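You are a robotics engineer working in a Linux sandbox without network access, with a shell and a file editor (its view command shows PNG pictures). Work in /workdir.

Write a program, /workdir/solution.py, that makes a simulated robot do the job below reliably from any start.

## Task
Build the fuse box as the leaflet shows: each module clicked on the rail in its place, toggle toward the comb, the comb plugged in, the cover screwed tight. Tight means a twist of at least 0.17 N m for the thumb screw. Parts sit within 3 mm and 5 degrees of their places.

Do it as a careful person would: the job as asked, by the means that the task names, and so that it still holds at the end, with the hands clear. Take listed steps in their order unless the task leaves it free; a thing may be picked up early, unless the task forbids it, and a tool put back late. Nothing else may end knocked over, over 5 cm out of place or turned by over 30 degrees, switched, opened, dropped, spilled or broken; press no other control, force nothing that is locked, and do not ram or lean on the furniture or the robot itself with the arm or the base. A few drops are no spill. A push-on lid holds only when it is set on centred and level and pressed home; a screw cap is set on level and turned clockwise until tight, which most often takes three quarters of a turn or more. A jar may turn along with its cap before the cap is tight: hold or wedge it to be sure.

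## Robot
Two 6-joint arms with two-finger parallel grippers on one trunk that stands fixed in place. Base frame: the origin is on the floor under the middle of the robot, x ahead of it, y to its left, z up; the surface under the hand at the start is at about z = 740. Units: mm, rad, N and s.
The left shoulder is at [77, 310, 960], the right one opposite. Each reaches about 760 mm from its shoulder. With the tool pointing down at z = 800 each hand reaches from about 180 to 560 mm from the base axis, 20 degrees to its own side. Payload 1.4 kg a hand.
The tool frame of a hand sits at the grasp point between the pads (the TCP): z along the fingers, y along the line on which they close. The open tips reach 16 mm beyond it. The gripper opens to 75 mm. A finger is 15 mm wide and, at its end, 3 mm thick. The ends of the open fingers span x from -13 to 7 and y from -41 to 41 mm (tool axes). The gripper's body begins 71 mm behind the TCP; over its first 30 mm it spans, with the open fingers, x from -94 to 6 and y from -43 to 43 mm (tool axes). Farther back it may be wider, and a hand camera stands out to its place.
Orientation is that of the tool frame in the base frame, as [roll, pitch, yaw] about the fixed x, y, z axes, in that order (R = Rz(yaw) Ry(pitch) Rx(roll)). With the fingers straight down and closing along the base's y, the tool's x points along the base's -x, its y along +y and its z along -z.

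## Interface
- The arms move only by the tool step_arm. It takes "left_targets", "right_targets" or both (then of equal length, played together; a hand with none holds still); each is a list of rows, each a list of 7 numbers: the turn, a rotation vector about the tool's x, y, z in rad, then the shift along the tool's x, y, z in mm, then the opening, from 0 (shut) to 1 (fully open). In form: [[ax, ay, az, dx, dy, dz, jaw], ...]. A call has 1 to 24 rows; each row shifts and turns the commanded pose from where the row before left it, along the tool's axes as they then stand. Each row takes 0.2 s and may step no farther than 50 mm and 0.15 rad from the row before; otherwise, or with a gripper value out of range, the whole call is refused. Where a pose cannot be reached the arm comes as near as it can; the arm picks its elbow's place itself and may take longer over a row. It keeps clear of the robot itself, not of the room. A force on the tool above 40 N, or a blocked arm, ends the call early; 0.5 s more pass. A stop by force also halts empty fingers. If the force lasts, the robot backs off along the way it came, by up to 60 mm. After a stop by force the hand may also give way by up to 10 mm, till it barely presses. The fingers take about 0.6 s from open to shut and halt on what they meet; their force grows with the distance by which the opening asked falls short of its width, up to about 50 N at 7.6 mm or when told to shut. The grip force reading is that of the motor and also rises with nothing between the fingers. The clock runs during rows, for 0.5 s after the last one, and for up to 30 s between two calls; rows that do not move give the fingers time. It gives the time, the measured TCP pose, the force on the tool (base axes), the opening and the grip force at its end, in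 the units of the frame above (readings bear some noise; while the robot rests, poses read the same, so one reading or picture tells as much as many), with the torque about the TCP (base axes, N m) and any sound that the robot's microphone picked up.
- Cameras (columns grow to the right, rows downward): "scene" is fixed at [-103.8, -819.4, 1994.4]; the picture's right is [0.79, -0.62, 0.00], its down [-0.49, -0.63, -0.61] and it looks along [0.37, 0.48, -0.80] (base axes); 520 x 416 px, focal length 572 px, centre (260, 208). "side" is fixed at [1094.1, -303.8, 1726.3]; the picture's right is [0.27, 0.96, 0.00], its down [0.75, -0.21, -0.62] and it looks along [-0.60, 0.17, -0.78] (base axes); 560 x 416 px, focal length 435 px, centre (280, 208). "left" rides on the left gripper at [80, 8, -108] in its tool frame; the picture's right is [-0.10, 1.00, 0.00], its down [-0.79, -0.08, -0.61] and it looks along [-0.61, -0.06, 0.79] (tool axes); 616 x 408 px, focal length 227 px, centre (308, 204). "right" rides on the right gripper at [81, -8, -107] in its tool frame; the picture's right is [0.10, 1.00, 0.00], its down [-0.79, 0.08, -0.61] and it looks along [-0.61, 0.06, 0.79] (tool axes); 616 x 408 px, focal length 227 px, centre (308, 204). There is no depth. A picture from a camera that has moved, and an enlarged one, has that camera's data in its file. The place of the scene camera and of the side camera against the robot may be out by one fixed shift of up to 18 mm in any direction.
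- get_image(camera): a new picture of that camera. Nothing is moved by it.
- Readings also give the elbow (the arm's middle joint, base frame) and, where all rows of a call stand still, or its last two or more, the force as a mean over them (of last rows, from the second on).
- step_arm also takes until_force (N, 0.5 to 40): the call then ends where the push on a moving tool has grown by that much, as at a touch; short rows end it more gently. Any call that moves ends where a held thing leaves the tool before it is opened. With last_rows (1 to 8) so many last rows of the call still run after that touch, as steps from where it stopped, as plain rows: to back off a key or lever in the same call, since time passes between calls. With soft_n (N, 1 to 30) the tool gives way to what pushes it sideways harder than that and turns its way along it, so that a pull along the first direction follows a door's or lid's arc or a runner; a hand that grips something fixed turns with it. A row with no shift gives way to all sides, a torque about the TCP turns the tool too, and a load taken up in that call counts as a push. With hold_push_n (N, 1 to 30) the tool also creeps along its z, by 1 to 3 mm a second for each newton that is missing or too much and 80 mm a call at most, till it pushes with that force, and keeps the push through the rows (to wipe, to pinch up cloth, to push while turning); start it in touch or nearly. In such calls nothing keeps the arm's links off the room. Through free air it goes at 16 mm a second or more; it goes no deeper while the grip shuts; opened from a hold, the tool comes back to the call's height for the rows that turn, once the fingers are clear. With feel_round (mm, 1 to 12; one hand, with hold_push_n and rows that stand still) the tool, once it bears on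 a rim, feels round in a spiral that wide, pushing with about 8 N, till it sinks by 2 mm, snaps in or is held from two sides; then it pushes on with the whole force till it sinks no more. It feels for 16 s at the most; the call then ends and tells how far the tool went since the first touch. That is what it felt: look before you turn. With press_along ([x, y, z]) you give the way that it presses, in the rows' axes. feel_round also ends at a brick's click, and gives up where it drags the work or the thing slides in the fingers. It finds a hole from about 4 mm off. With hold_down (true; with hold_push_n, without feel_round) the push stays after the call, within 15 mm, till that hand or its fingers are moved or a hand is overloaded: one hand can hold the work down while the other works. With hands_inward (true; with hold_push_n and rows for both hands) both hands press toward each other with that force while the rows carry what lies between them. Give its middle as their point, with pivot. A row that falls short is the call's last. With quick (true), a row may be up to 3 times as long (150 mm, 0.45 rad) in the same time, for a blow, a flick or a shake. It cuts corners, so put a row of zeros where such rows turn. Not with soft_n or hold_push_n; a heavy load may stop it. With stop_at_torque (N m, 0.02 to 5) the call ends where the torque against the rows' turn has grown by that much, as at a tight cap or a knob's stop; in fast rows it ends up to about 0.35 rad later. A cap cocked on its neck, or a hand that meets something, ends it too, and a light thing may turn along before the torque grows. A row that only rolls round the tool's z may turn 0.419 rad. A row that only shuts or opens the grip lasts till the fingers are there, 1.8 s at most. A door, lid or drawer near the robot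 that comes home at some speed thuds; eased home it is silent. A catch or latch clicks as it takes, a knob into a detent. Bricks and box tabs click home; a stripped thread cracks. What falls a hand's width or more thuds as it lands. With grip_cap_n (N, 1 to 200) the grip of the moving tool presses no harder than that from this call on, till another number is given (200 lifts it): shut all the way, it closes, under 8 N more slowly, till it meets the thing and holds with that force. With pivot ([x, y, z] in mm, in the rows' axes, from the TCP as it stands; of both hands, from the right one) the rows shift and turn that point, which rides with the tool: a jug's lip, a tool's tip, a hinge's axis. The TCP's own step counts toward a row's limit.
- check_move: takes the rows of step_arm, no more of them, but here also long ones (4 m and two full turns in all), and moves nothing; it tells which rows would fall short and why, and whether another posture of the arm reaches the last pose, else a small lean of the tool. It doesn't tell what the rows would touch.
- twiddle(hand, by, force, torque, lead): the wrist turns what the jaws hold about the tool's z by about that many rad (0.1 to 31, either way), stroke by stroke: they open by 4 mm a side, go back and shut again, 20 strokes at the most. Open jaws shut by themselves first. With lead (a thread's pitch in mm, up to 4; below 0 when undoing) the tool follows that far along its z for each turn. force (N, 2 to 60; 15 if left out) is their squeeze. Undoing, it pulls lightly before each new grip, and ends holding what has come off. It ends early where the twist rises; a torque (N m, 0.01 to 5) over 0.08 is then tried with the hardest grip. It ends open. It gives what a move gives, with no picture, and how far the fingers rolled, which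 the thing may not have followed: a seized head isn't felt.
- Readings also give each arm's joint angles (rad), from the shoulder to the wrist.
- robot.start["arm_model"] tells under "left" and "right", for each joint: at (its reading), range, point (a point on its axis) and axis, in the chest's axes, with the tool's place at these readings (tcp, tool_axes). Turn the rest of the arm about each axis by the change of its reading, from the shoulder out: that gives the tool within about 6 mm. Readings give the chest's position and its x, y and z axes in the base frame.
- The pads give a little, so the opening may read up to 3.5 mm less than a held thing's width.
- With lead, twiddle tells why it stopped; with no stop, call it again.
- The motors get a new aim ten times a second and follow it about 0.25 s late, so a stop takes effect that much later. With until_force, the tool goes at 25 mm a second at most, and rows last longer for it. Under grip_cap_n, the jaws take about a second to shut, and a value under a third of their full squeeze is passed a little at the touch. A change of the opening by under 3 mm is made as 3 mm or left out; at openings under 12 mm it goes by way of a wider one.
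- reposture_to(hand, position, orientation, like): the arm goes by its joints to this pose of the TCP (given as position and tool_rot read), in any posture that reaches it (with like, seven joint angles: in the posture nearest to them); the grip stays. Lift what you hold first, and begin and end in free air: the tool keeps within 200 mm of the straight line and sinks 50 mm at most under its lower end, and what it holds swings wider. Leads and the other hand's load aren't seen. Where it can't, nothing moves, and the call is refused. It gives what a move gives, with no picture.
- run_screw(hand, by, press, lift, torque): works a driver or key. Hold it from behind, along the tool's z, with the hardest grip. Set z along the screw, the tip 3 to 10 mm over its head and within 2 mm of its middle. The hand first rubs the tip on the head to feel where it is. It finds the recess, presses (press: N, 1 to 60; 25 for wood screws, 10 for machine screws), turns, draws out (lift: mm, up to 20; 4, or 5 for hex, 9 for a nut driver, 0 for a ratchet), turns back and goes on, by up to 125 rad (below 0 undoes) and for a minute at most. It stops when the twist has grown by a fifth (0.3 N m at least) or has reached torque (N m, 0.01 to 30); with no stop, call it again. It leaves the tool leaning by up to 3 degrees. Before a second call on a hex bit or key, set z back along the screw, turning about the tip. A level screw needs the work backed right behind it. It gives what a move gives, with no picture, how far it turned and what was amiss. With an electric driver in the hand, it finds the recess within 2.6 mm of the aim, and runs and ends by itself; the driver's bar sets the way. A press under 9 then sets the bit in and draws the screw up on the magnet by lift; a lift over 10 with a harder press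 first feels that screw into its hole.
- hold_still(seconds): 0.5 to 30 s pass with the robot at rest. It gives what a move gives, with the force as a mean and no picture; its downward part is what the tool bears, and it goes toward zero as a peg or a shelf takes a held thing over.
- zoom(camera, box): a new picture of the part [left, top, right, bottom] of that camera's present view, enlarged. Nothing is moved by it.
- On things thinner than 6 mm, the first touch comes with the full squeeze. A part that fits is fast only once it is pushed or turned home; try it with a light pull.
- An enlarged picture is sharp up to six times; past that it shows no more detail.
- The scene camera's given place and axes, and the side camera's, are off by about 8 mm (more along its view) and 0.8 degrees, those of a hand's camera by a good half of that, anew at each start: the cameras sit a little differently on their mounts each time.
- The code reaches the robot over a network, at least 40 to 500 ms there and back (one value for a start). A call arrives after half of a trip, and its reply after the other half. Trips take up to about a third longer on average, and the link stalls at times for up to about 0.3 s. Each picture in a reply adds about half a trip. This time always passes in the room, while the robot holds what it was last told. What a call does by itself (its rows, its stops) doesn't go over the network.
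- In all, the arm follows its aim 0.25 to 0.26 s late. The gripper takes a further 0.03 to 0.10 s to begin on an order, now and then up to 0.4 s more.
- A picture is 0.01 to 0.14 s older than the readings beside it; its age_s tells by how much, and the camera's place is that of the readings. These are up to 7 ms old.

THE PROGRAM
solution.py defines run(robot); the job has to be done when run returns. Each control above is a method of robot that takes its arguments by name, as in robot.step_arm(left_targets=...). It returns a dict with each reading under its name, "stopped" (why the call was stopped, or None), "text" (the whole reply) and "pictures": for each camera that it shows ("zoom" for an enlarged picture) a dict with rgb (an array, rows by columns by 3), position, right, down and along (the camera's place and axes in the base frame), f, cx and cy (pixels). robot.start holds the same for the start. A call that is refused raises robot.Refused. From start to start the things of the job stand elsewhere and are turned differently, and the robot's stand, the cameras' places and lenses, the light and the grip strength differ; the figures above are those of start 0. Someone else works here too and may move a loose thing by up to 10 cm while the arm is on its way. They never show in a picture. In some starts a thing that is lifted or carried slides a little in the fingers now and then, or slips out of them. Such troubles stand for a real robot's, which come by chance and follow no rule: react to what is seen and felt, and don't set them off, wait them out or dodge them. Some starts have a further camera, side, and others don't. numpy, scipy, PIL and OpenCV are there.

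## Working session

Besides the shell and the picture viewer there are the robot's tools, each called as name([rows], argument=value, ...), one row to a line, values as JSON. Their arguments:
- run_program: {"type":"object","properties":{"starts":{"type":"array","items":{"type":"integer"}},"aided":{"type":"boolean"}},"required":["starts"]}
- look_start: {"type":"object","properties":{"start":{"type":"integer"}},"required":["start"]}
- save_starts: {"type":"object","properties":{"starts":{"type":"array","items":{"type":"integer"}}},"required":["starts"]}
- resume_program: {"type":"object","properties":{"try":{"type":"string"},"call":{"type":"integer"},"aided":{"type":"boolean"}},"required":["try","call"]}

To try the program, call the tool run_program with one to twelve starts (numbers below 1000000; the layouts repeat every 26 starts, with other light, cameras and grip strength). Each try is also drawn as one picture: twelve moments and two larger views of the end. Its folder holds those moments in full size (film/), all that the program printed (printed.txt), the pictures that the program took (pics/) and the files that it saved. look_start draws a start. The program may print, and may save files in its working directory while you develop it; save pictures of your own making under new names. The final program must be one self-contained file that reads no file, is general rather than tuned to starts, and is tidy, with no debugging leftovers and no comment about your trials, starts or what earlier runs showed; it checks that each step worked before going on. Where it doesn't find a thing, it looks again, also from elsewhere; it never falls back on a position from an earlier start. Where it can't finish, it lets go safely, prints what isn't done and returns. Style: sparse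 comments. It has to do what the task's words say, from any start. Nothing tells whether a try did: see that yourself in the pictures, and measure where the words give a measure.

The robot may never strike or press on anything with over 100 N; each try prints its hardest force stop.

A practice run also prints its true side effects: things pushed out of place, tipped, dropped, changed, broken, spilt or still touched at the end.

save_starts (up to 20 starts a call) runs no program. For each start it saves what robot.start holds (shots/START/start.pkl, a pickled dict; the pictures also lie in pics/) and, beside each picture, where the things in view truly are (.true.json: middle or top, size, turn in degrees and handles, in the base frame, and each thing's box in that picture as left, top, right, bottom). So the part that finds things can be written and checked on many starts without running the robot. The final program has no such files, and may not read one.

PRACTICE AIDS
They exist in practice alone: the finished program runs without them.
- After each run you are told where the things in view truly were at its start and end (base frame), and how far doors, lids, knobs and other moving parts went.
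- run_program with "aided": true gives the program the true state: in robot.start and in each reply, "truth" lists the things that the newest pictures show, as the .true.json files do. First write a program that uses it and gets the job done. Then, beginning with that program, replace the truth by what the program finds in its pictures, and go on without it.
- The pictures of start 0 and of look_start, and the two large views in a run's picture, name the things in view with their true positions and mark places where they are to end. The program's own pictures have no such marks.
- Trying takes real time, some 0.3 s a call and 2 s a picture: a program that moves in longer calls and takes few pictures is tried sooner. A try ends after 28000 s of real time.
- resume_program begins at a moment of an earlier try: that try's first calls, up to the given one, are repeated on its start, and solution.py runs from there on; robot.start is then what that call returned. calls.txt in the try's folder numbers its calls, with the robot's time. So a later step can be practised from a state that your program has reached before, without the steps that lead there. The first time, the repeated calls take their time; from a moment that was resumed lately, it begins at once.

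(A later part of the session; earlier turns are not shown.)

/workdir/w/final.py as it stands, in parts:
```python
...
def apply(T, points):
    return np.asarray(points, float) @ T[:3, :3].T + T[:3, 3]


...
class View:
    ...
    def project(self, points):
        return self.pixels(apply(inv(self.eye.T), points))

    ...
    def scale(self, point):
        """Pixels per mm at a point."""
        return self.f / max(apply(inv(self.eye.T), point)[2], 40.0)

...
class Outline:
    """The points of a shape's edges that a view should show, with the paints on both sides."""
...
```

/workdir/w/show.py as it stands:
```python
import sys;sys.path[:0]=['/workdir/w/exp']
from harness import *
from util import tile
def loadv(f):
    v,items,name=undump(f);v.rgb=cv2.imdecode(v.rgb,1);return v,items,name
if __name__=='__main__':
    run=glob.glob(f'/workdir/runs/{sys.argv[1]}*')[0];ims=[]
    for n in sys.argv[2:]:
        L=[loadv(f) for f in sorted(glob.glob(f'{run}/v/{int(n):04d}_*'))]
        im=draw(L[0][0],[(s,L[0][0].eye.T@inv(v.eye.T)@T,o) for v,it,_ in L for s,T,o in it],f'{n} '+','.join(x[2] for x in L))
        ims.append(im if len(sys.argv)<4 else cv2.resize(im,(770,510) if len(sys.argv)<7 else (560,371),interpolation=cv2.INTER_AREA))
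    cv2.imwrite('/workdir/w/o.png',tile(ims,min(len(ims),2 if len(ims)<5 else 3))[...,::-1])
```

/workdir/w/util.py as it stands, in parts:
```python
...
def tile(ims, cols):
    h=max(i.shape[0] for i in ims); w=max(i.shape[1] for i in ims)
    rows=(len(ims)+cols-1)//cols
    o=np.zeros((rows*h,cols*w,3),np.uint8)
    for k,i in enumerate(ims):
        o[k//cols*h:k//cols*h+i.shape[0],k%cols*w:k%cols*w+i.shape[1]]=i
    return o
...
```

```bash
cd /workdir/runs; grep -v "box \(left\|right\)\|around" 044_start26/log.txt > /tmp/l26; grep -B8 -A6 "no free way" /tmp/l26 | cut -c1-150; echo; sed -n '/STATE cover/,$p' /tmp/l26 | grep -v "aligned\|feed\|stroke\|firm" | cut -c1-130 | head -90
```

```text
[333] closed earth leakage module 50.1 of 50.0
[336] held earth leakage module 0.21 0.67 [-0.9 -0.1 -1.  -0.2 -0.1  0. ]
[336] chain earth leakage module ['left 50.0 air', 'right 44.8 fit']
[339] held earth leakage module 0.65 0.7 [ 0.1  0.1  0.   0.5 -0.   0.4]
[344] offered 0.71 0.56 0.41 0.78 [ 2.3 -1.8  2.1  1.2 -0.9 -0.3] [ 0.1  0.   0.  -0.3 -0.5 -0. ]
[347] offered 0.65 0.61 0.35 0.73 [-0.7 -0.4 -0.7 -0.2  0.1  0.2] [-0.2  0.2 -0.   0.2  0.4 -0. ]
[352] closed earth leakage module 44.8 of 44.8
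[358] held earth leakage module 0.54 0.66 [ 0.4 -0.2 -0.8  0.6 -0.3  0.7]
[358] TROUBLE Trying again: found no free way.
[358] == STATE trouble t 591.6 cpu 60.81 wall 745.7
[376] chain earth leakage module ['right 44.8 fit']
[382] held earth leakage module 0.67 0.71 [0. 0. 0. 0. 0. 0.]
[384] held earth leakage module 0.69 0.72 [0. 0. 0. 0. 0. 0.]
[393] held earth leakage module 0.69 0.72 [0. 0. 0. 0. 0. 0.]
[393] aligned 25 [-0.3 -0.1 -0.8 -0.  -0.1  0. ]

[983] == STATE cover t 1541.4 cpu 139.43 wall 1881.16
[983] chain thumb screw ['right 24.4 fit']
[986] track thumb screw 0.58 [-4.2 -2.  -1.8] z 738.2
[988] track thumb screw 0.49 [-0.7  0.1 -0.1] z 738.1
[993] at grasp [-0.1 -0.  -0.5  0.1  0.4  0.4]
[994] closed thumb screw 23.2 of 24.4
[997] held thumb screw 0.23 0.45 [-4.5  0.1  5.4 -0.1 -5.7 -0.1]
[997] chain thumb screw ['right 24.4 stand', 'right 24.4 fit']
[1000] held thumb screw 0.48 0.55 [ 4.2 -0.1 -3.3  0.4  6.3 -0.2]
[1006] set down thumb screw [ 0.2 -0.4  3.2 -0.1  0.   0. ]
[1012] track thumb screw 0.6 [-0.3  0.8  1.3] z 738.2
[1012] chain thumb screw ['right 24.4 fit']
[1015] track thumb screw 0.62 [ 0.2 -0.1 -2.1] z 737.9
[1017] track thumb screw 0.57 [-1.1  0.9  0.1] z 738.0
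[1020] at grasp [-0.4 -0.2 -0.3  0.1 -0.2 -0.2]
[1021] closed thumb screw 23.5 of 24.4
[1024] held thumb screw 0.42 0.48 [-0.8  0.1  1.5  0.1  0.3 -0.1]
[1024] chain thumb screw ['right 24.4 fit']
[1028] held thumb screw 0.61 0.65 [0. 0. 0. 0. 0. 0.]
[1030] held thumb screw 0.61 0.64 [0. 0. 0. 0. 0. 0.]
[1037] held thumb screw 0.68 0.72 [0. 0. 0. 0. 0. 0.]
[1038]   dip [0. 0. 0.] [-0.1 -0.5 14.9 -0.6 -0.1 -0. ] [-2.4 -3.2  1.4]
[1046]   press 4 [-0.3  1.1  3.9] [ 2.9  5.4 12.3]
[1059] inspect thumb screw 0.64 [0.3 0.4 4.8 0.7 2.9 0.1]
[1163] inspect thumb screw 0.58 [-0.2  0.7  0.   0.9  0.9  0.2]
[1163] == STATE thumb screw t 1945.1 cpu 158.61 wall 2532.73
[1163] chain thumb screw ['right 24.4 stand', 'right 24.4 fit']
[1169] track thumb screw 0.39 [-5.7 -3.1 -1.6] z 738.3
[1171] track thumb screw 0.51 [ 0.   2.3 -0.6] z 737.7
[1174] at grasp [ 0.4 -0.3 -0.1 -0.   0.2  0.3]
[1175] closed thumb screw 23.0 of 24.4
[1178] held thumb screw 0.23 0.49 [-6.1  0.2 10.6 -0.1  7.8  0.2]
[1178] chain thumb screw ['right 24.4 stand', 'right 24.4 fit']
[1181] held thumb screw 0.47 0.51 [0. 0. 0. 0. 0. 0.]
[1188] set down thumb screw [ 0.6  0.8  8.8  0.1 -0.3  0.2]
[1194] track thumb screw 0.49 [ 0.1 -5.6  5.9] z 737.0
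[1194] chain thumb screw ['right 24.4 fit']
[1197] track thumb screw 0.43 [-2.4 -1.  -3.8] z 736.3
[1199] track thumb screw 0.38 [-0.3  0.9  0.1] z 736.4
[1203] at grasp [ 0.8 -0.6  0.5 -0.3  0.2 -0.2]
[1204] closed thumb screw 23.0 of 24.4
[1207] held thumb screw 0.32 0.4 [ 1.4  0.2  3.1 -0.4  6.3 -0.4]
[1207] chain thumb screw ['right 24.4 stand', 'right 24.4 fit']
[1211] held thumb screw 0.38 0.41 [0. 0. 0. 0. 0. 0.]
[1216] set down thumb screw [-1.3 -0.5 -1.4  0.1  0.  -0.1]
[1222] track thumb screw 0.17 [ -4.9 -11.   -1.6] z 740.0
[1230] detect thumb screw 0.0 False
[1237] detect thumb screw 0.13 (array([ 266.5, -331.4,  752.9]), array([-0.,  1.,  0.]))
[1245] detect thumb screw 0.14 (array([ 261.2, -348.5,  753.9]), array([ 0., -0.,  1.]))
[1245] detect thumb screw 0.32 (array([ 266.2, -334.8,  747. ]), array([0. , 0.9, 0.5]))
[1245] chain thumb screw ['right 24.4 fit']
[1248] track thumb screw 0.5 [-6.8 -0.3 -1.2] z 739.5
[1250] track thumb screw 0.43 [ 2.2  0.8 -1.2] z 738.4
[1257] at grasp [-0.5  0.6 -1.  -0.1  0.1 -0.2]
[1258] closed thumb screw 23.2 of 24.4
[1261] held thumb screw 0.32 0.45 [ -6.1   0.5   0.9  -0.2 -11.1   0.2]
[1261] chain thumb screw ['right 24.4 stand', 'right 24.4 fit']
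[1264] held thumb screw 0.44 0.48 [0. 0. 0. 0. 0. 0.]
[1270] set down thumb screw [-1.4 -0.8  0.5  0.   0.4  0. ]
[1276] track thumb screw 0.05 [-4.7 11.7  0.3] z 739.9
[1283] detect thumb screw 0.31 (array([ 271.4, -313.4,  751.8]), array([ 0.,  1., -0.]))
[1290] detect thumb screw 0.31 (array([ 271.4, -313.4,  751.8]), array([ 0.,  1., -0.]))
[1298] detect thumb screw 0.31 (array([ 273.7, -311. ,  750.7]), array([-0.,  1., -0.]))
[1298] detect thumb screw 0.41 (array([ 273.7, -311. ,  750.7]), array([-0.,  1., -0.]))
[1298] chain thumb screw ['right 24.4 stand', 'right 24.4 fit']
[1302] track thumb screw 0.43 [ 0.3  1.1 -1.9] z 738.1
[1304] track thumb screw 0.49 [-0.3 -0.3 -1.3] z 736.8
[1308] at grasp [ 0.2 -0.1 -0.5  0.1 -0.1 -0. ]
[1309] closed thumb screw 23.0 of 24.4
[1312] held thumb screw 0.44 0.49 [-4.4  0.2  8.4 -0.2  5.4  0.7]
[1312] chain thumb screw ['right 24.4 stand', 'right 24.4 fit']
[1317] held thumb screw 0.5 0.53 [0. 0. 0. 0. 0. 0.]
[1325] set down thumb screw [0.1 0.6 7.8 0.1 0.  0. ]
[1331] track thumb screw 0.51 [ 0.6 -5.1  5.2] z 737.2
[1331] chain thumb screw ['right 24.4 fit']
[1334] track thumb screw 0.46 [-2.6 -0.5 -3.9] z 736.2
[1336] track thumb screw 0.4 [ 1.  -0.4  0.3] z 736.5
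[1340] at grasp [-0.2 -0.5 -0.2 -0.1 -0.1  0.1]
[1341] closed thumb screw 23.2 of 24.4
[1344] held thumb screw 0.31 0.39 [ 0.   0.2  3.2 -0.2  3.6 -0. ]
[1344] chain thumb screw ['right 24.4 stand', 'right 24.4 fit']
[1348] held thumb screw 0.4 0.44 [0. 0. 0. 0. 0. 0.]
[1354] set down thumb screw [-14.9  -8.9  -4.5  -2.1   3.9  -0. ]
[1360] track thumb screw 0.17 [-10.4 -14.7  -5.2] z 739.0
[1367] detect thumb screw 0.19 (array([ 275.5, -334.3,  750.9]), array([-0. ,  1. , -0.1]))
[1374] detect thumb screw 0.24 (array([ 276.2, -332.3,  750.2]), array([-0. ,  1. ,  0.1]))
[1382] detect thumb screw 0.27 (array([ 276.2, -332.3,  750.2]), array([-0. ,  1. ,  0.1]))
[1382] detect thumb screw 0.37 (array([ 276.2, -332.3,  750.2]), array([-0. ,  1. ,  0.1]))
[1382] chain thumb screw ['right 24.4 stand', 'right 24.4 fit']
[1385] track thumb screw 0.5 [ 0.5 -2.7 -0.5] z 738.5
```

```bash
cd /workdir/w; cat show2.py; ls ../runs/044_start26/v | awk -F_ '$1>=983 && $1<=1345' | tr '\n' ' '; python3 show2.py 044_start26:988 044_start26:997 044_start26:1171 044_start26:1178 044_start26:1199 044_start26:1207
```

```text
from show import *
ims=[]
for a in sys.argv[1:]:
    r,n=a.split(':')
    for f in sorted(glob.glob(f'/workdir/runs/{r}/v/{int(n):04d}_*'))[:1]:
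        v,it,nm=loadv(f);ims.append(cv2.resize(draw(v,it,a),(560,371),interpolation=cv2.INTER_AREA))
cv2.imwrite('/workdir/w/o.png',tile(ims,3)[...,::-1])
0983_inspect.pkl 0986_track_thumb_screw.pkl 0988_track_thumb_screw.pkl 0997_held.pkl 1000_held.pkl 1012_track_thumb_screw.pkl 1015_track_thumb_screw.pkl 1017_track_thumb_screw.pkl 1024_held.pkl 1028_held.pkl 1029_box.pkl 1030_held.pkl 1030_sight.pkl 1036_box.pkl 1037_held.pkl 1037_sight.pkl 1058_box.pkl 1059_inspect.pkl 1162_box.pkl 1163_inspect.pkl 1169_track_thumb_screw.pkl 1171_track_thumb_screw.pkl 1178_held.pkl 1181_held.pkl 1194_track_thumb_screw.pkl 1197_track_thumb_screw.pkl 1199_track_thumb_screw.pkl 1207_held.pkl 1211_held.pkl 1222_track_thumb_screw.pkl 1230_find_thumb_screw.pkl 1237_find_thumb_screw.pkl 1245_find_thumb_screw.pkl 1248_track_thumb_screw.pkl 1250_track_thumb_screw.pkl 1261_held.pkl 1264_held.pkl 1276_track_thumb_screw.pkl 1283_find_thumb_screw.pkl 1290_find_thumb_screw.pkl 1298_find_thumb_screw.pkl 1302_track_thumb_screw.pkl 1304_track_thumb_screw.pkl 1312_held.pkl 1317_held.pkl 1331_track_thumb_screw.pkl 1334_track_thumb_screw.pkl 1336_track_thumb_screw.pkl 1344_held.pkl 
```

View /workdir/w/o.png

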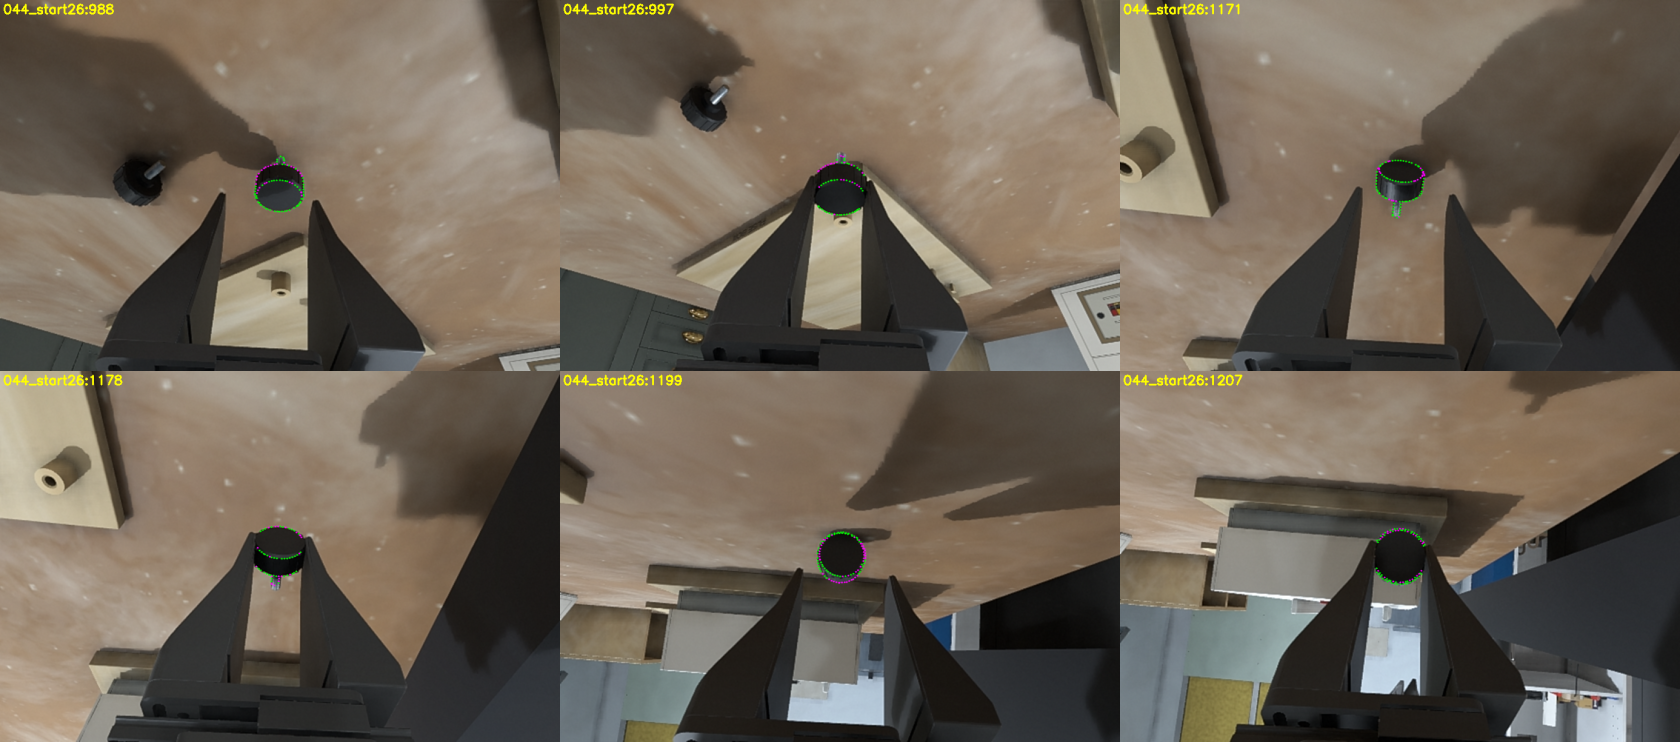

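```bash
cd /workdir/w; cat > show3.py <<'EOF'
from show import *
ims=[]
for a in sys.argv[1:]:
    r,n=a.split(':')
    for f in sorted(glob.glob(f'/workdir/runs/{r}/v/{int(n):04d}_*'))[:1]:
        v,it,nm=loadv(f);sh,T,_=it[0];c=v.project(apply(T,sh.middle));h=v.scale(apply(T,sh.middle))*sh.radius*1.5
        k=400/(2*h);M=np.float32([[k,0,-k*(c[0]-h)],[0,k,-k*(c[1]-h)]])
        im=cv2.warpAffine(v.rgb,M,(400,400),flags=cv2.INTER_CUBIC);im=(255*(im/255.)**.6).astype(np.uint8)
        o=Outline(v,sh,T,it[0][2],most=200)
        for p in o.uv@M[:,:2].T+M[:,2]: cv2.circle(im,(int(p[0]*16),int(p[1]*16)),16,(0,255,0),-1,cv2.LINE_AA,4)
        cv2.putText(im,a,(5,18),0,.5,(255,255,0),1);ims.append(im)
cv2.imwrite('/workdir/w/o.png',tile(ims,4)[...,::-1])
EOF
python3 show3.py 044_start26:997 044_start26:1000 044_start26:1030 044_start26:1178 044_start26:1312 044_start25:1434 044_start25:1438 044_start25:1756
```

```text
(no output)
```

View /workdir/w/o.png

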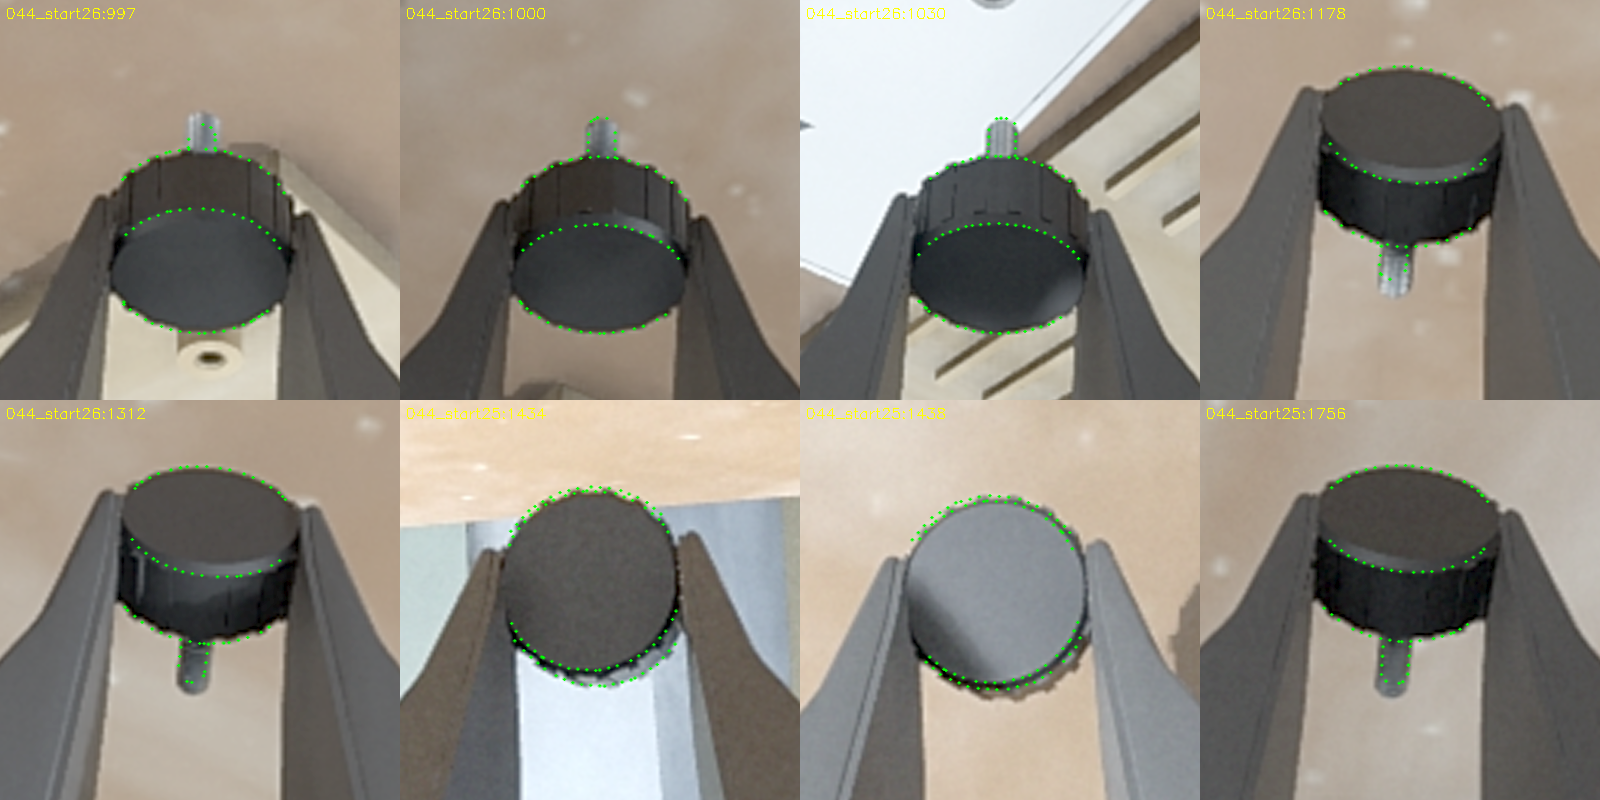

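```bash
cd /workdir/w/src; wc -l *.py; cat a_geom.py; cat ../exp/harness.py; cat ../exp/ed.py; cat /workdir/solution.py
```

```text
   196 a_geom.py
   156 b_shape.py
    94 c_models.py
   339 d_fit.py
   249 e_arm.py
   568 f_scene.py
   378 g_plan.py
   432 h_job.py
   428 i_build.py
  2840 total
import collections
import contextlib
import copy
import itertools
import math

import cv2
import numpy as np
from scipy.spatial import ConvexHull
from scipy.spatial.transform import Rotation

TABLE = 740.0
X, Y, Z = np.eye(3)
DEG = math.pi / 180


# ---------------------------------------------------------------- rigid poses

def unit(v):
    v = np.asarray(v, float)
    return v / max(np.linalg.norm(v), 1e-12)


def rot(vector):
    return cv2.Rodrigues(np.asarray(vector, float))[0]


def rotvec(R):
    return Rotation.from_matrix(R[:3, :3]).as_rotvec()


def pose(p=(0, 0, 0), R=None):
    T = np.eye(4)
    T[:3, 3] = p
    if R is not None:
        T[:3, :3] = R
    return T


def inv(T):
    return pose(-T[:3, :3].T @ T[:3, 3], T[:3, :3].T)


def apply(T, points):
    return np.asarray(points, float) @ T[:3, :3].T + T[:3, 3]


def shift(x=0.0, y=0.0, z=0.0):
    return pose((x, y, z))


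def turn(vector, about=(0, 0, 0)):
    R = rot(vector)
    about = np.asarray(about, float)
    return pose(about - R @ about, R)


def gap(A, B):
    """Distance and angle between two poses."""
    cos = (np.sum(A[:3, :3] * B[:3, :3]) - 1) / 2
    return float(np.linalg.norm(A[:3, 3] - B[:3, 3])), math.acos(min(1.0, max(-1.0, cos)))


def blend(A, B, t):
    R = rot(t * rotvec(B[:3, :3] @ A[:3, :3].T)) @ A[:3, :3]
    return pose((1 - t) * A[:3, 3] + t * B[:3, 3], R)


def angle_between(a, b):
    return math.acos(min(1.0, max(-1.0, float(unit(a) @ unit(b)))))


def swing(a, b):
    """The smallest rotation that takes direction a to direction b."""
    axis = np.cross(a, b)
    if np.linalg.norm(axis) < 1e-9:
        axis = np.cross(a, X if abs(a[0]) < 0.9 else Y)
    return rot(unit(axis) * angle_between(a, b))


def wrap(a):
    return (a + math.pi) % (2 * math.pi) - math.pi


def heading(v):
    return math.atan2(v[1], v[0])


def tool_pose(p, along, closing):
    z = unit(along)
    y = unit(closing - z * (z @ closing))
    return pose(p, np.column_stack([np.cross(y, z), y, z]))


def pointing(p, facing, tilt, roll):
    """The tool pointing down, rolled, and then tilted toward a heading (degrees)."""
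    R = rot(Z * facing * DEG) @ rot(-Y * tilt * DEG) @ rot(Z * roll * DEG)
    return pose(p, R @ Kinematics.DOWN)


# ---------------------------------------------------------------- kinematics

class Kinematics:
    """Closed-form model of one arm. Angles are counted from the posture with
    the upper arm upright, the forearm ahead and the tool pointing down."""

    REST = np.array([0, 0, 1, 1, 1, 0]) * math.pi / 2
    AXES = np.array([Z, Y, Y, Y, X, Z])
    DOWN = np.diag([-1.0, 1.0, -1.0])
    REAL = [0, 1, 3, 4, 5, 6]

    def __init__(self, model, chest):
        T = np.eye(4)
        points, axes = [], []
        for k, j in enumerate(self.REAL):
            axis, point = unit(model["axis"][j]), np.array(model["point"][j])
            points.append(apply(T, point) + chest)
            axes.append(T[:3, :3] @ axis)
            T = T @ turn(axis * (self.REST[k] - model["at"][j]), point)
        self.points = np.array(points)
        self.sign = np.sign(np.sum(np.array(axes) * self.AXES, axis=1))
        self.tcp = apply(T, model["tcp"]) + chest
        ends = (np.array(model["range"])[self.REAL] - self.REST[:, None]) * self.sign[:, None]
        self.low, self.high = ends.min(axis=1), ends.max(axis=1)
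        p = self.points
        self.wrist = np.array([p[5, 0], p[5, 1], p[4, 2]])
        self.upper = p[2, 2] - p[1, 2]
        self.fore = math.hypot(p[3, 0] - p[2, 0], p[3, 2] - p[2, 2])
        self.bend = math.atan2(p[3, 0] - p[2, 0], p[3, 2] - p[2, 2])
        self.low[2], self.high[3] = max(self.low[2], 0.27 - self.bend), self.high[3] - 0.025

    def angles(self, readings):
        return (np.array(readings)[self.REAL] - self.REST) * self.sign

    def readings(self, q):
        return np.insert(q * self.sign + self.REST, 2, 0.0).tolist()

    def chain(self, q):
        """Joint places, joint axes and the tool pose."""
        R, p = np.eye(3), np.zeros(3)
        points, axes = np.empty((6, 3)), np.empty((6, 3))
        for k in range(6):
            points[k], axes[k] = R @ self.points[k] + p, R @ self.AXES[k]
            R = R @ rot(self.AXES[k] * q[k])
            p = points[k] - R @ self.points[k]
        return points, axes, pose(R @ self.tcp + p, R @ self.DOWN)

    def forward(self, q):
        return self.chain(q)[2]

    def jacobian(self, q):
        points, axes, T = self.chain(q)
        return np.vstack([np.cross(axes, T[:3, 3] - points).T, axes.T])

    def clamp(self, q):
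        return np.clip(q, self.low + 0.004, self.high - 0.004)

    def limits(self, offset):
        """The joints' ranges bind both the motors' readings and the true angles."""
        return self.low + np.maximum(offset, 0), self.high + np.minimum(offset, 0)

    def inverse(self, T, offset=0.0):
        """Joint angles for tool poses (one or many), and how far they are inside the arm's limits."""
        R = T[..., :3, :3] * self.DOWN.diagonal()
        base = self.points[0]
        x, y, z = np.moveaxis(T[..., :3, 3] + R @ (self.wrist - self.tcp) - base * [1, 1, 0], -1, 0)
        yaw = np.arctan2(y, x)
        c, s = np.cos(yaw), np.sin(yaw)
        across = c[..., None] * R[..., 1, :] - s[..., None] * R[..., 0, :]
        lean = np.arcsin(np.clip(-across[..., 2], -1, 1))
        pitch = np.arctan2(c * R[..., 0, 2] + s * R[..., 1, 2], R[..., 2, 2])
        roll = np.arctan2(across[..., 0], across[..., 1])
        drop = self.points[3, 2] - self.wrist[2]
        r = np.hypot(x, y) + drop * np.sin(pitch) - (self.points[1, 0] - base[0])
        h = z + drop * np.cos(pitch) - self.points[1, 2]
        d = np.hypot(r, h)
        elbow = np.arccos(np.clip((d * d - self.upper ** 2 - self.fore ** 2) / (2 * self.upper * self.fore), -1, 1))
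        shoulder = np.arctan2(r, h) - np.arctan2(self.fore * np.sin(elbow), self.upper + self.fore * np.cos(elbow))
        hand = wrap(pitch - shoulder - elbow + self.bend + 1.5) - 1.5
        q = np.stack([yaw, shoulder, elbow - self.bend, hand, lean, roll], axis=-1)
        low, high = self.limits(offset)
        inside = np.minimum(q - low, high - q).min(axis=-1)
        return q, np.minimum(inside, (self.upper + self.fore - d) / 100)

    def reach(self, T, offset=0.0, point=(0, 0, 0)):
        """Joint angles for a tool pose; just out of reach, the tool turns about a point until the arm gets there."""
        q, inside = self.inverse(T, offset)
        if inside >= 0.028:
            return q
        out, about = unit((T[:3, 3] - self.points[0]) * [1, 1, 0]), apply(T, point)
        lean, roll = np.cross(out, Z), T[:3, 2]
        turns = np.arange(0, 30, 0.25)[:, None, None] * DEG * np.array([lean, -lean, roll / 2, -roll / 2, out / 2, -out / 2])
        tries = np.tile(np.eye(4), (turns.size // 3, 1, 1))
        tries[:, :3, :3] = Rotation.from_rotvec(turns.reshape(-1, 3)).as_matrix()
        q, inside = self.inverse(shift(*about) @ tries @ shift(*-about) @ T, offset)
        return np.clip(q[np.argmax(np.minimum(inside, 0.028))], *self.limits(offset))
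import sys,pickle,time,os,json,traceback,builtins,glob,io
os.environ['OMP_NUM_THREADS']='1'
sys.path[:0]=['/workdir/w/src','/workdir/w','/workdir/w/exp']
import importlib
TOP=importlib.import_module(sorted(os.path.basename(f)[:-3] for f in glob.glob('/workdir/w/src/?_*.py'))[-1])
globals().update({k:v for k,v in vars(TOP).items() if not k.startswith('__')})
np.set_printoptions(precision=1,suppress=True,linewidth=190)
SHAPES={k:v for k,v in vars(TOP).items() if isinstance(v,Shape)}
SHAPES.update({'BRK'+k:v for k,v in BREAKERS.items()});SHAPES.update({'BAR'+k:v for k,v in BARS.items()})
class Wall(BaseException): pass
class Proxy:
    def __init__(s,r,n=0): s.r,s.n,s.start,s.Refused,s.t,s.truth=r,n,r.start,r.Refused,r.start['t'],r.start.get('truth')
    def __getattr__(s,k):
        f=getattr(s.r,k)
        def call(**a):
            if time.time()-T0>LIMIT[0]: raise Wall('wall limit')
            s.n+=1;o=f(**a);s.t=o.get('t',s.t);s.last=o
            if o.get('truth'): s.truth=o['truth']
            h=[l for l in o['text'].splitlines() if l.startswith('heard')]
            if h: print(*h)
            if k not in('step_arm','zoom','get_image','reposture_to'): print(k,[l for l in o['text'].splitlines() if not l.startswith(('t:','left','right','chest'))])
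            return o
        return call
R=[None];T0=time.time();LIMIT=[5400]
class P(pickle.Pickler):
    def persistent_id(s,o):
        if isinstance(o,Proxy): return 'robot'
        if isinstance(o,Shape):
            for k,v in SHAPES.items():
                if v is o: return k
            for k,v in FINGERS.items():
                if v is o: return k
            if o.solids[0] is BOX.solids[0]: return ['ALL',[(s.corners.tolist(),s.paint,s.flat,s.plain) for s in o.solids[1:]]]
class U(pickle.Unpickler):
    def find_class(s,m,n): return getattr(TOP,n) if m[1:2]=='_' else super().find_class(m,n)
    def persistent_load(s,k): return Shape((BOX.solids[:1] if k[0]=='ALL' else BOX.solids)+[Solid(c,list(PAINTS)[p],f,l) for c,p,f,l in k[1]]) if isinstance(k,list) else R[0] if k=='robot' else SHAPES[k] if isinstance(k,str) else fingers(2*k[0],2*k[1])
def dump(o,f):
    with open(f,'wb') as h: P(h).dump(o)
def undump(f): return U(open(f,'rb')).load()
def mark(job,name=''):
    for a in job.arms: a.reply=None
    t,job.planner.tables=job.planner.tables,{}
    dump((job,R[0].n),f'state{R[0].n}.pkl');job.planner.tables=t;print('== STATE',name,'t',R[0].t,'cpu',time.process_time(),'wall',time.time()-T0)
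_print=builtins.print
LOGF=[None];BRIEF=[]
def _p(*a,**k):
    if LOGF[0] is None: LOGF[0]=open('log.txt','w')
    a=[round(float(x),2) if isinstance(x,(float,np.floating)) else x for x in a]
    _print(f'[{R[0].n}]' if R[0] else '',*a,**k,flush=True,file=LOGF[0])
    if str(a[0]).startswith(('TROUBLE','STOP')): BRIEF.append(f'[{R[0].n}]'+' '.join(map(str,a)).replace('TROUBLE Trying again:','')[:70])
def draw(view,items,name=''):
    k=1.0 if view.size[0]>900 else 1.5
    im=cv2.resize(view.rgb,None,fx=k,fy=k,interpolation=cv2.INTER_CUBIC)
    for shape,T,others in items:
        o=Outline(view,shape,T,others,most=300)
        if not o.count: continue
        o.measure(view,0,3); s=np.max(o.fits*np.exp(-.5*(o.offsets/1.2)**2),1)
        for p,q in zip((o.uv+.5)*k-.5,s): cv2.circle(im,(int(p[0]*16),int(p[1]*16)),14,(0,255,0) if q>.3 else (255,0,255),-1,cv2.LINE_AA,4)
    cv2.putText(im,name,(5,22),0,.7,(255,255,0),2);return im
LOG={}
def snap(view,items,name=''):
    n=getattr(view,'n',R[0].n);v=copy.copy(view);v.arm=None;v._levels=[];v._blobs={};v.eye=Guess(view.eye.T);v.rgb=cv2.imencode('.png',view.rgb)[1]
    os.makedirs('v',exist_ok=True);dump((v,items,name),f'v/{n:04d}_{name.replace(" ","_")}.pkl')
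def wrap_(cls,name,after):
    f=getattr(cls,name)
    def g(s,*a,**k):
        o=f(s,*a,**k);after(s,o,*a);return o
    setattr(cls,name,g)
def hook():
    builtins.snap=snap
    builtins.print=_p
    fs=Arm.send
    def send(s,aims,*a,**k):
        m0,a0,l0=s.motors.copy(),s.aim.copy(),s.lead.copy();o=fs(s,aims,*a,**k)
        with open('moves.pkl','ab') as h: pickle.dump((R[0].n,s.name,sys._getframe(1).f_code.co_name,s.part and s.part.name,m0,a0,np.array(aims),s.motors,s.aim,l0,s.force,o),h)
        return o
    Arm.send=send
    wrap_(Job,'install',lambda s,o,t:mark(s,t.name))
    fb=Job.recover
    def bo(s):
        mark(s,'trouble');fb(s)
    Job.recover=bo
    wrap_(Job,'survey',lambda s,o:(setattr(s,'surveyed',True),mark(s,'survey')))
    wrap_(Arm,'view',lambda s,o,*a:setattr(o,'n',R[0].n))
    wrap_(Scene,'track',lambda s,o,v,t,*a:snap(v,[(t.shape,t.T,s.solids([t],1.))],'track '+t.name))
    wrap_(Scene,'see_box',lambda s,o,v,*a:snap(v,[(s.assembly,s.box.T if o is None else o,s.loose(2.))],'box'))
    f=Scene.see_held
    def g(s,v):
        o=f(s,v);snap(v,[(v.arm.part.shape,v.eye.T@inv(v.arm.mount)@v.arm.grasp,[])],'held');return o
    Scene.see_held=g
    wrap_(Scene,'accept',lambda s,o,vs,t,*a:len(vs)<4 and [snap(v,[(t.shape,t.T,s.solids([t],1.))] if t.T is not None else [],'find '+t.name) for v in vs])
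def begin(robot,state=None):
    R[0]=Proxy(robot);hook()
    if state is None: return None
    job,R[0].n=undump('/workdir/runs/'+state+'.pkl');job.__class__=Job;job.surveyed=True
    class F: start=pickle.load(open('/workdir/shots/0/start.pkl','rb'))
    fresh=Job(F)
    for a,b in zip([job,job.scene,job.planner]+job.arms+job.scene.things,[fresh,fresh.scene,fresh.planner]+fresh.arms+fresh.scene.things):
        for k,v in vars(b).items():
            if k not in vars(a) or k in('rests','mark','weight'): setattr(a,k,v)
    for a,b in zip(job.scene.things,fresh.scene.things):
        if a.goal is not None: a.goal=min((t.goal for t in fresh.scene.parts if t.name==a.name),key=lambda g:gap(g,a.goal)[0])
    job.scene.seat(job.scene.bars[0],job.scene.bars[0].seated)
    for a in job.arms:
        m=a.kin.forward(a.motors);a.read(robot.start);d=gap(m,a.kin.forward(a.motors));print('resume gap',a.name,d[0],a.width)
        if d[0]>3: a.resync(a.motors)
    return job
def report(S):
    for t in S.things:
        if t.T is not None: print('  ',t.name,t.middle,'up',t.T[2,:3].round(1),'yaw',heading(t.T[:3,0])/DEG)
        else: print('  ',t.name,'MISSING')
def rel(a,goal):
    E=inv(goal@a.grasp)@a.T@a.grasp;return np.r_[E[:3,3],rotvec(E)/DEG]

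def guarded(J,f):
    try: f();mark(J,'end')
    except (Exception,Wall): e=traceback.format_exc();print(e);mark(J,'crash');BRIEF.append(' '.join(l.strip()[-70:] for l in e.splitlines()[-4:] if '^' not in l))
    _print('seated',sum(t.seated for t in J.scene.parts),*BRIEF[-6:],sep='|')
def sub(f,a,b,n=1):
    f='/workdir/w/src/'+f if '/' not in f else f
    s=open(f).read(); assert s.count(a)>=1,(f,a)
    assert n==0 or s.count(a)==1,('many',f,a)
    open(f,'w').write(s.replace(a,b))
def between(f,a,b,new):
    f='/workdir/w/src/'+f if '/' not in f else f
    s=open(f).read(); i=s.index(a); j=s.index(b,i+1) if b else len(s)
    open(f,'w').write(s[:i]+new+s[j:])
import sys;sys.path[:0]=['/workdir/w/exp']
from harness import *
def run(robot):
    begin(robot);J=Job(R[0])
    guarded(J,lambda:(J.build(),J.finish()))
```

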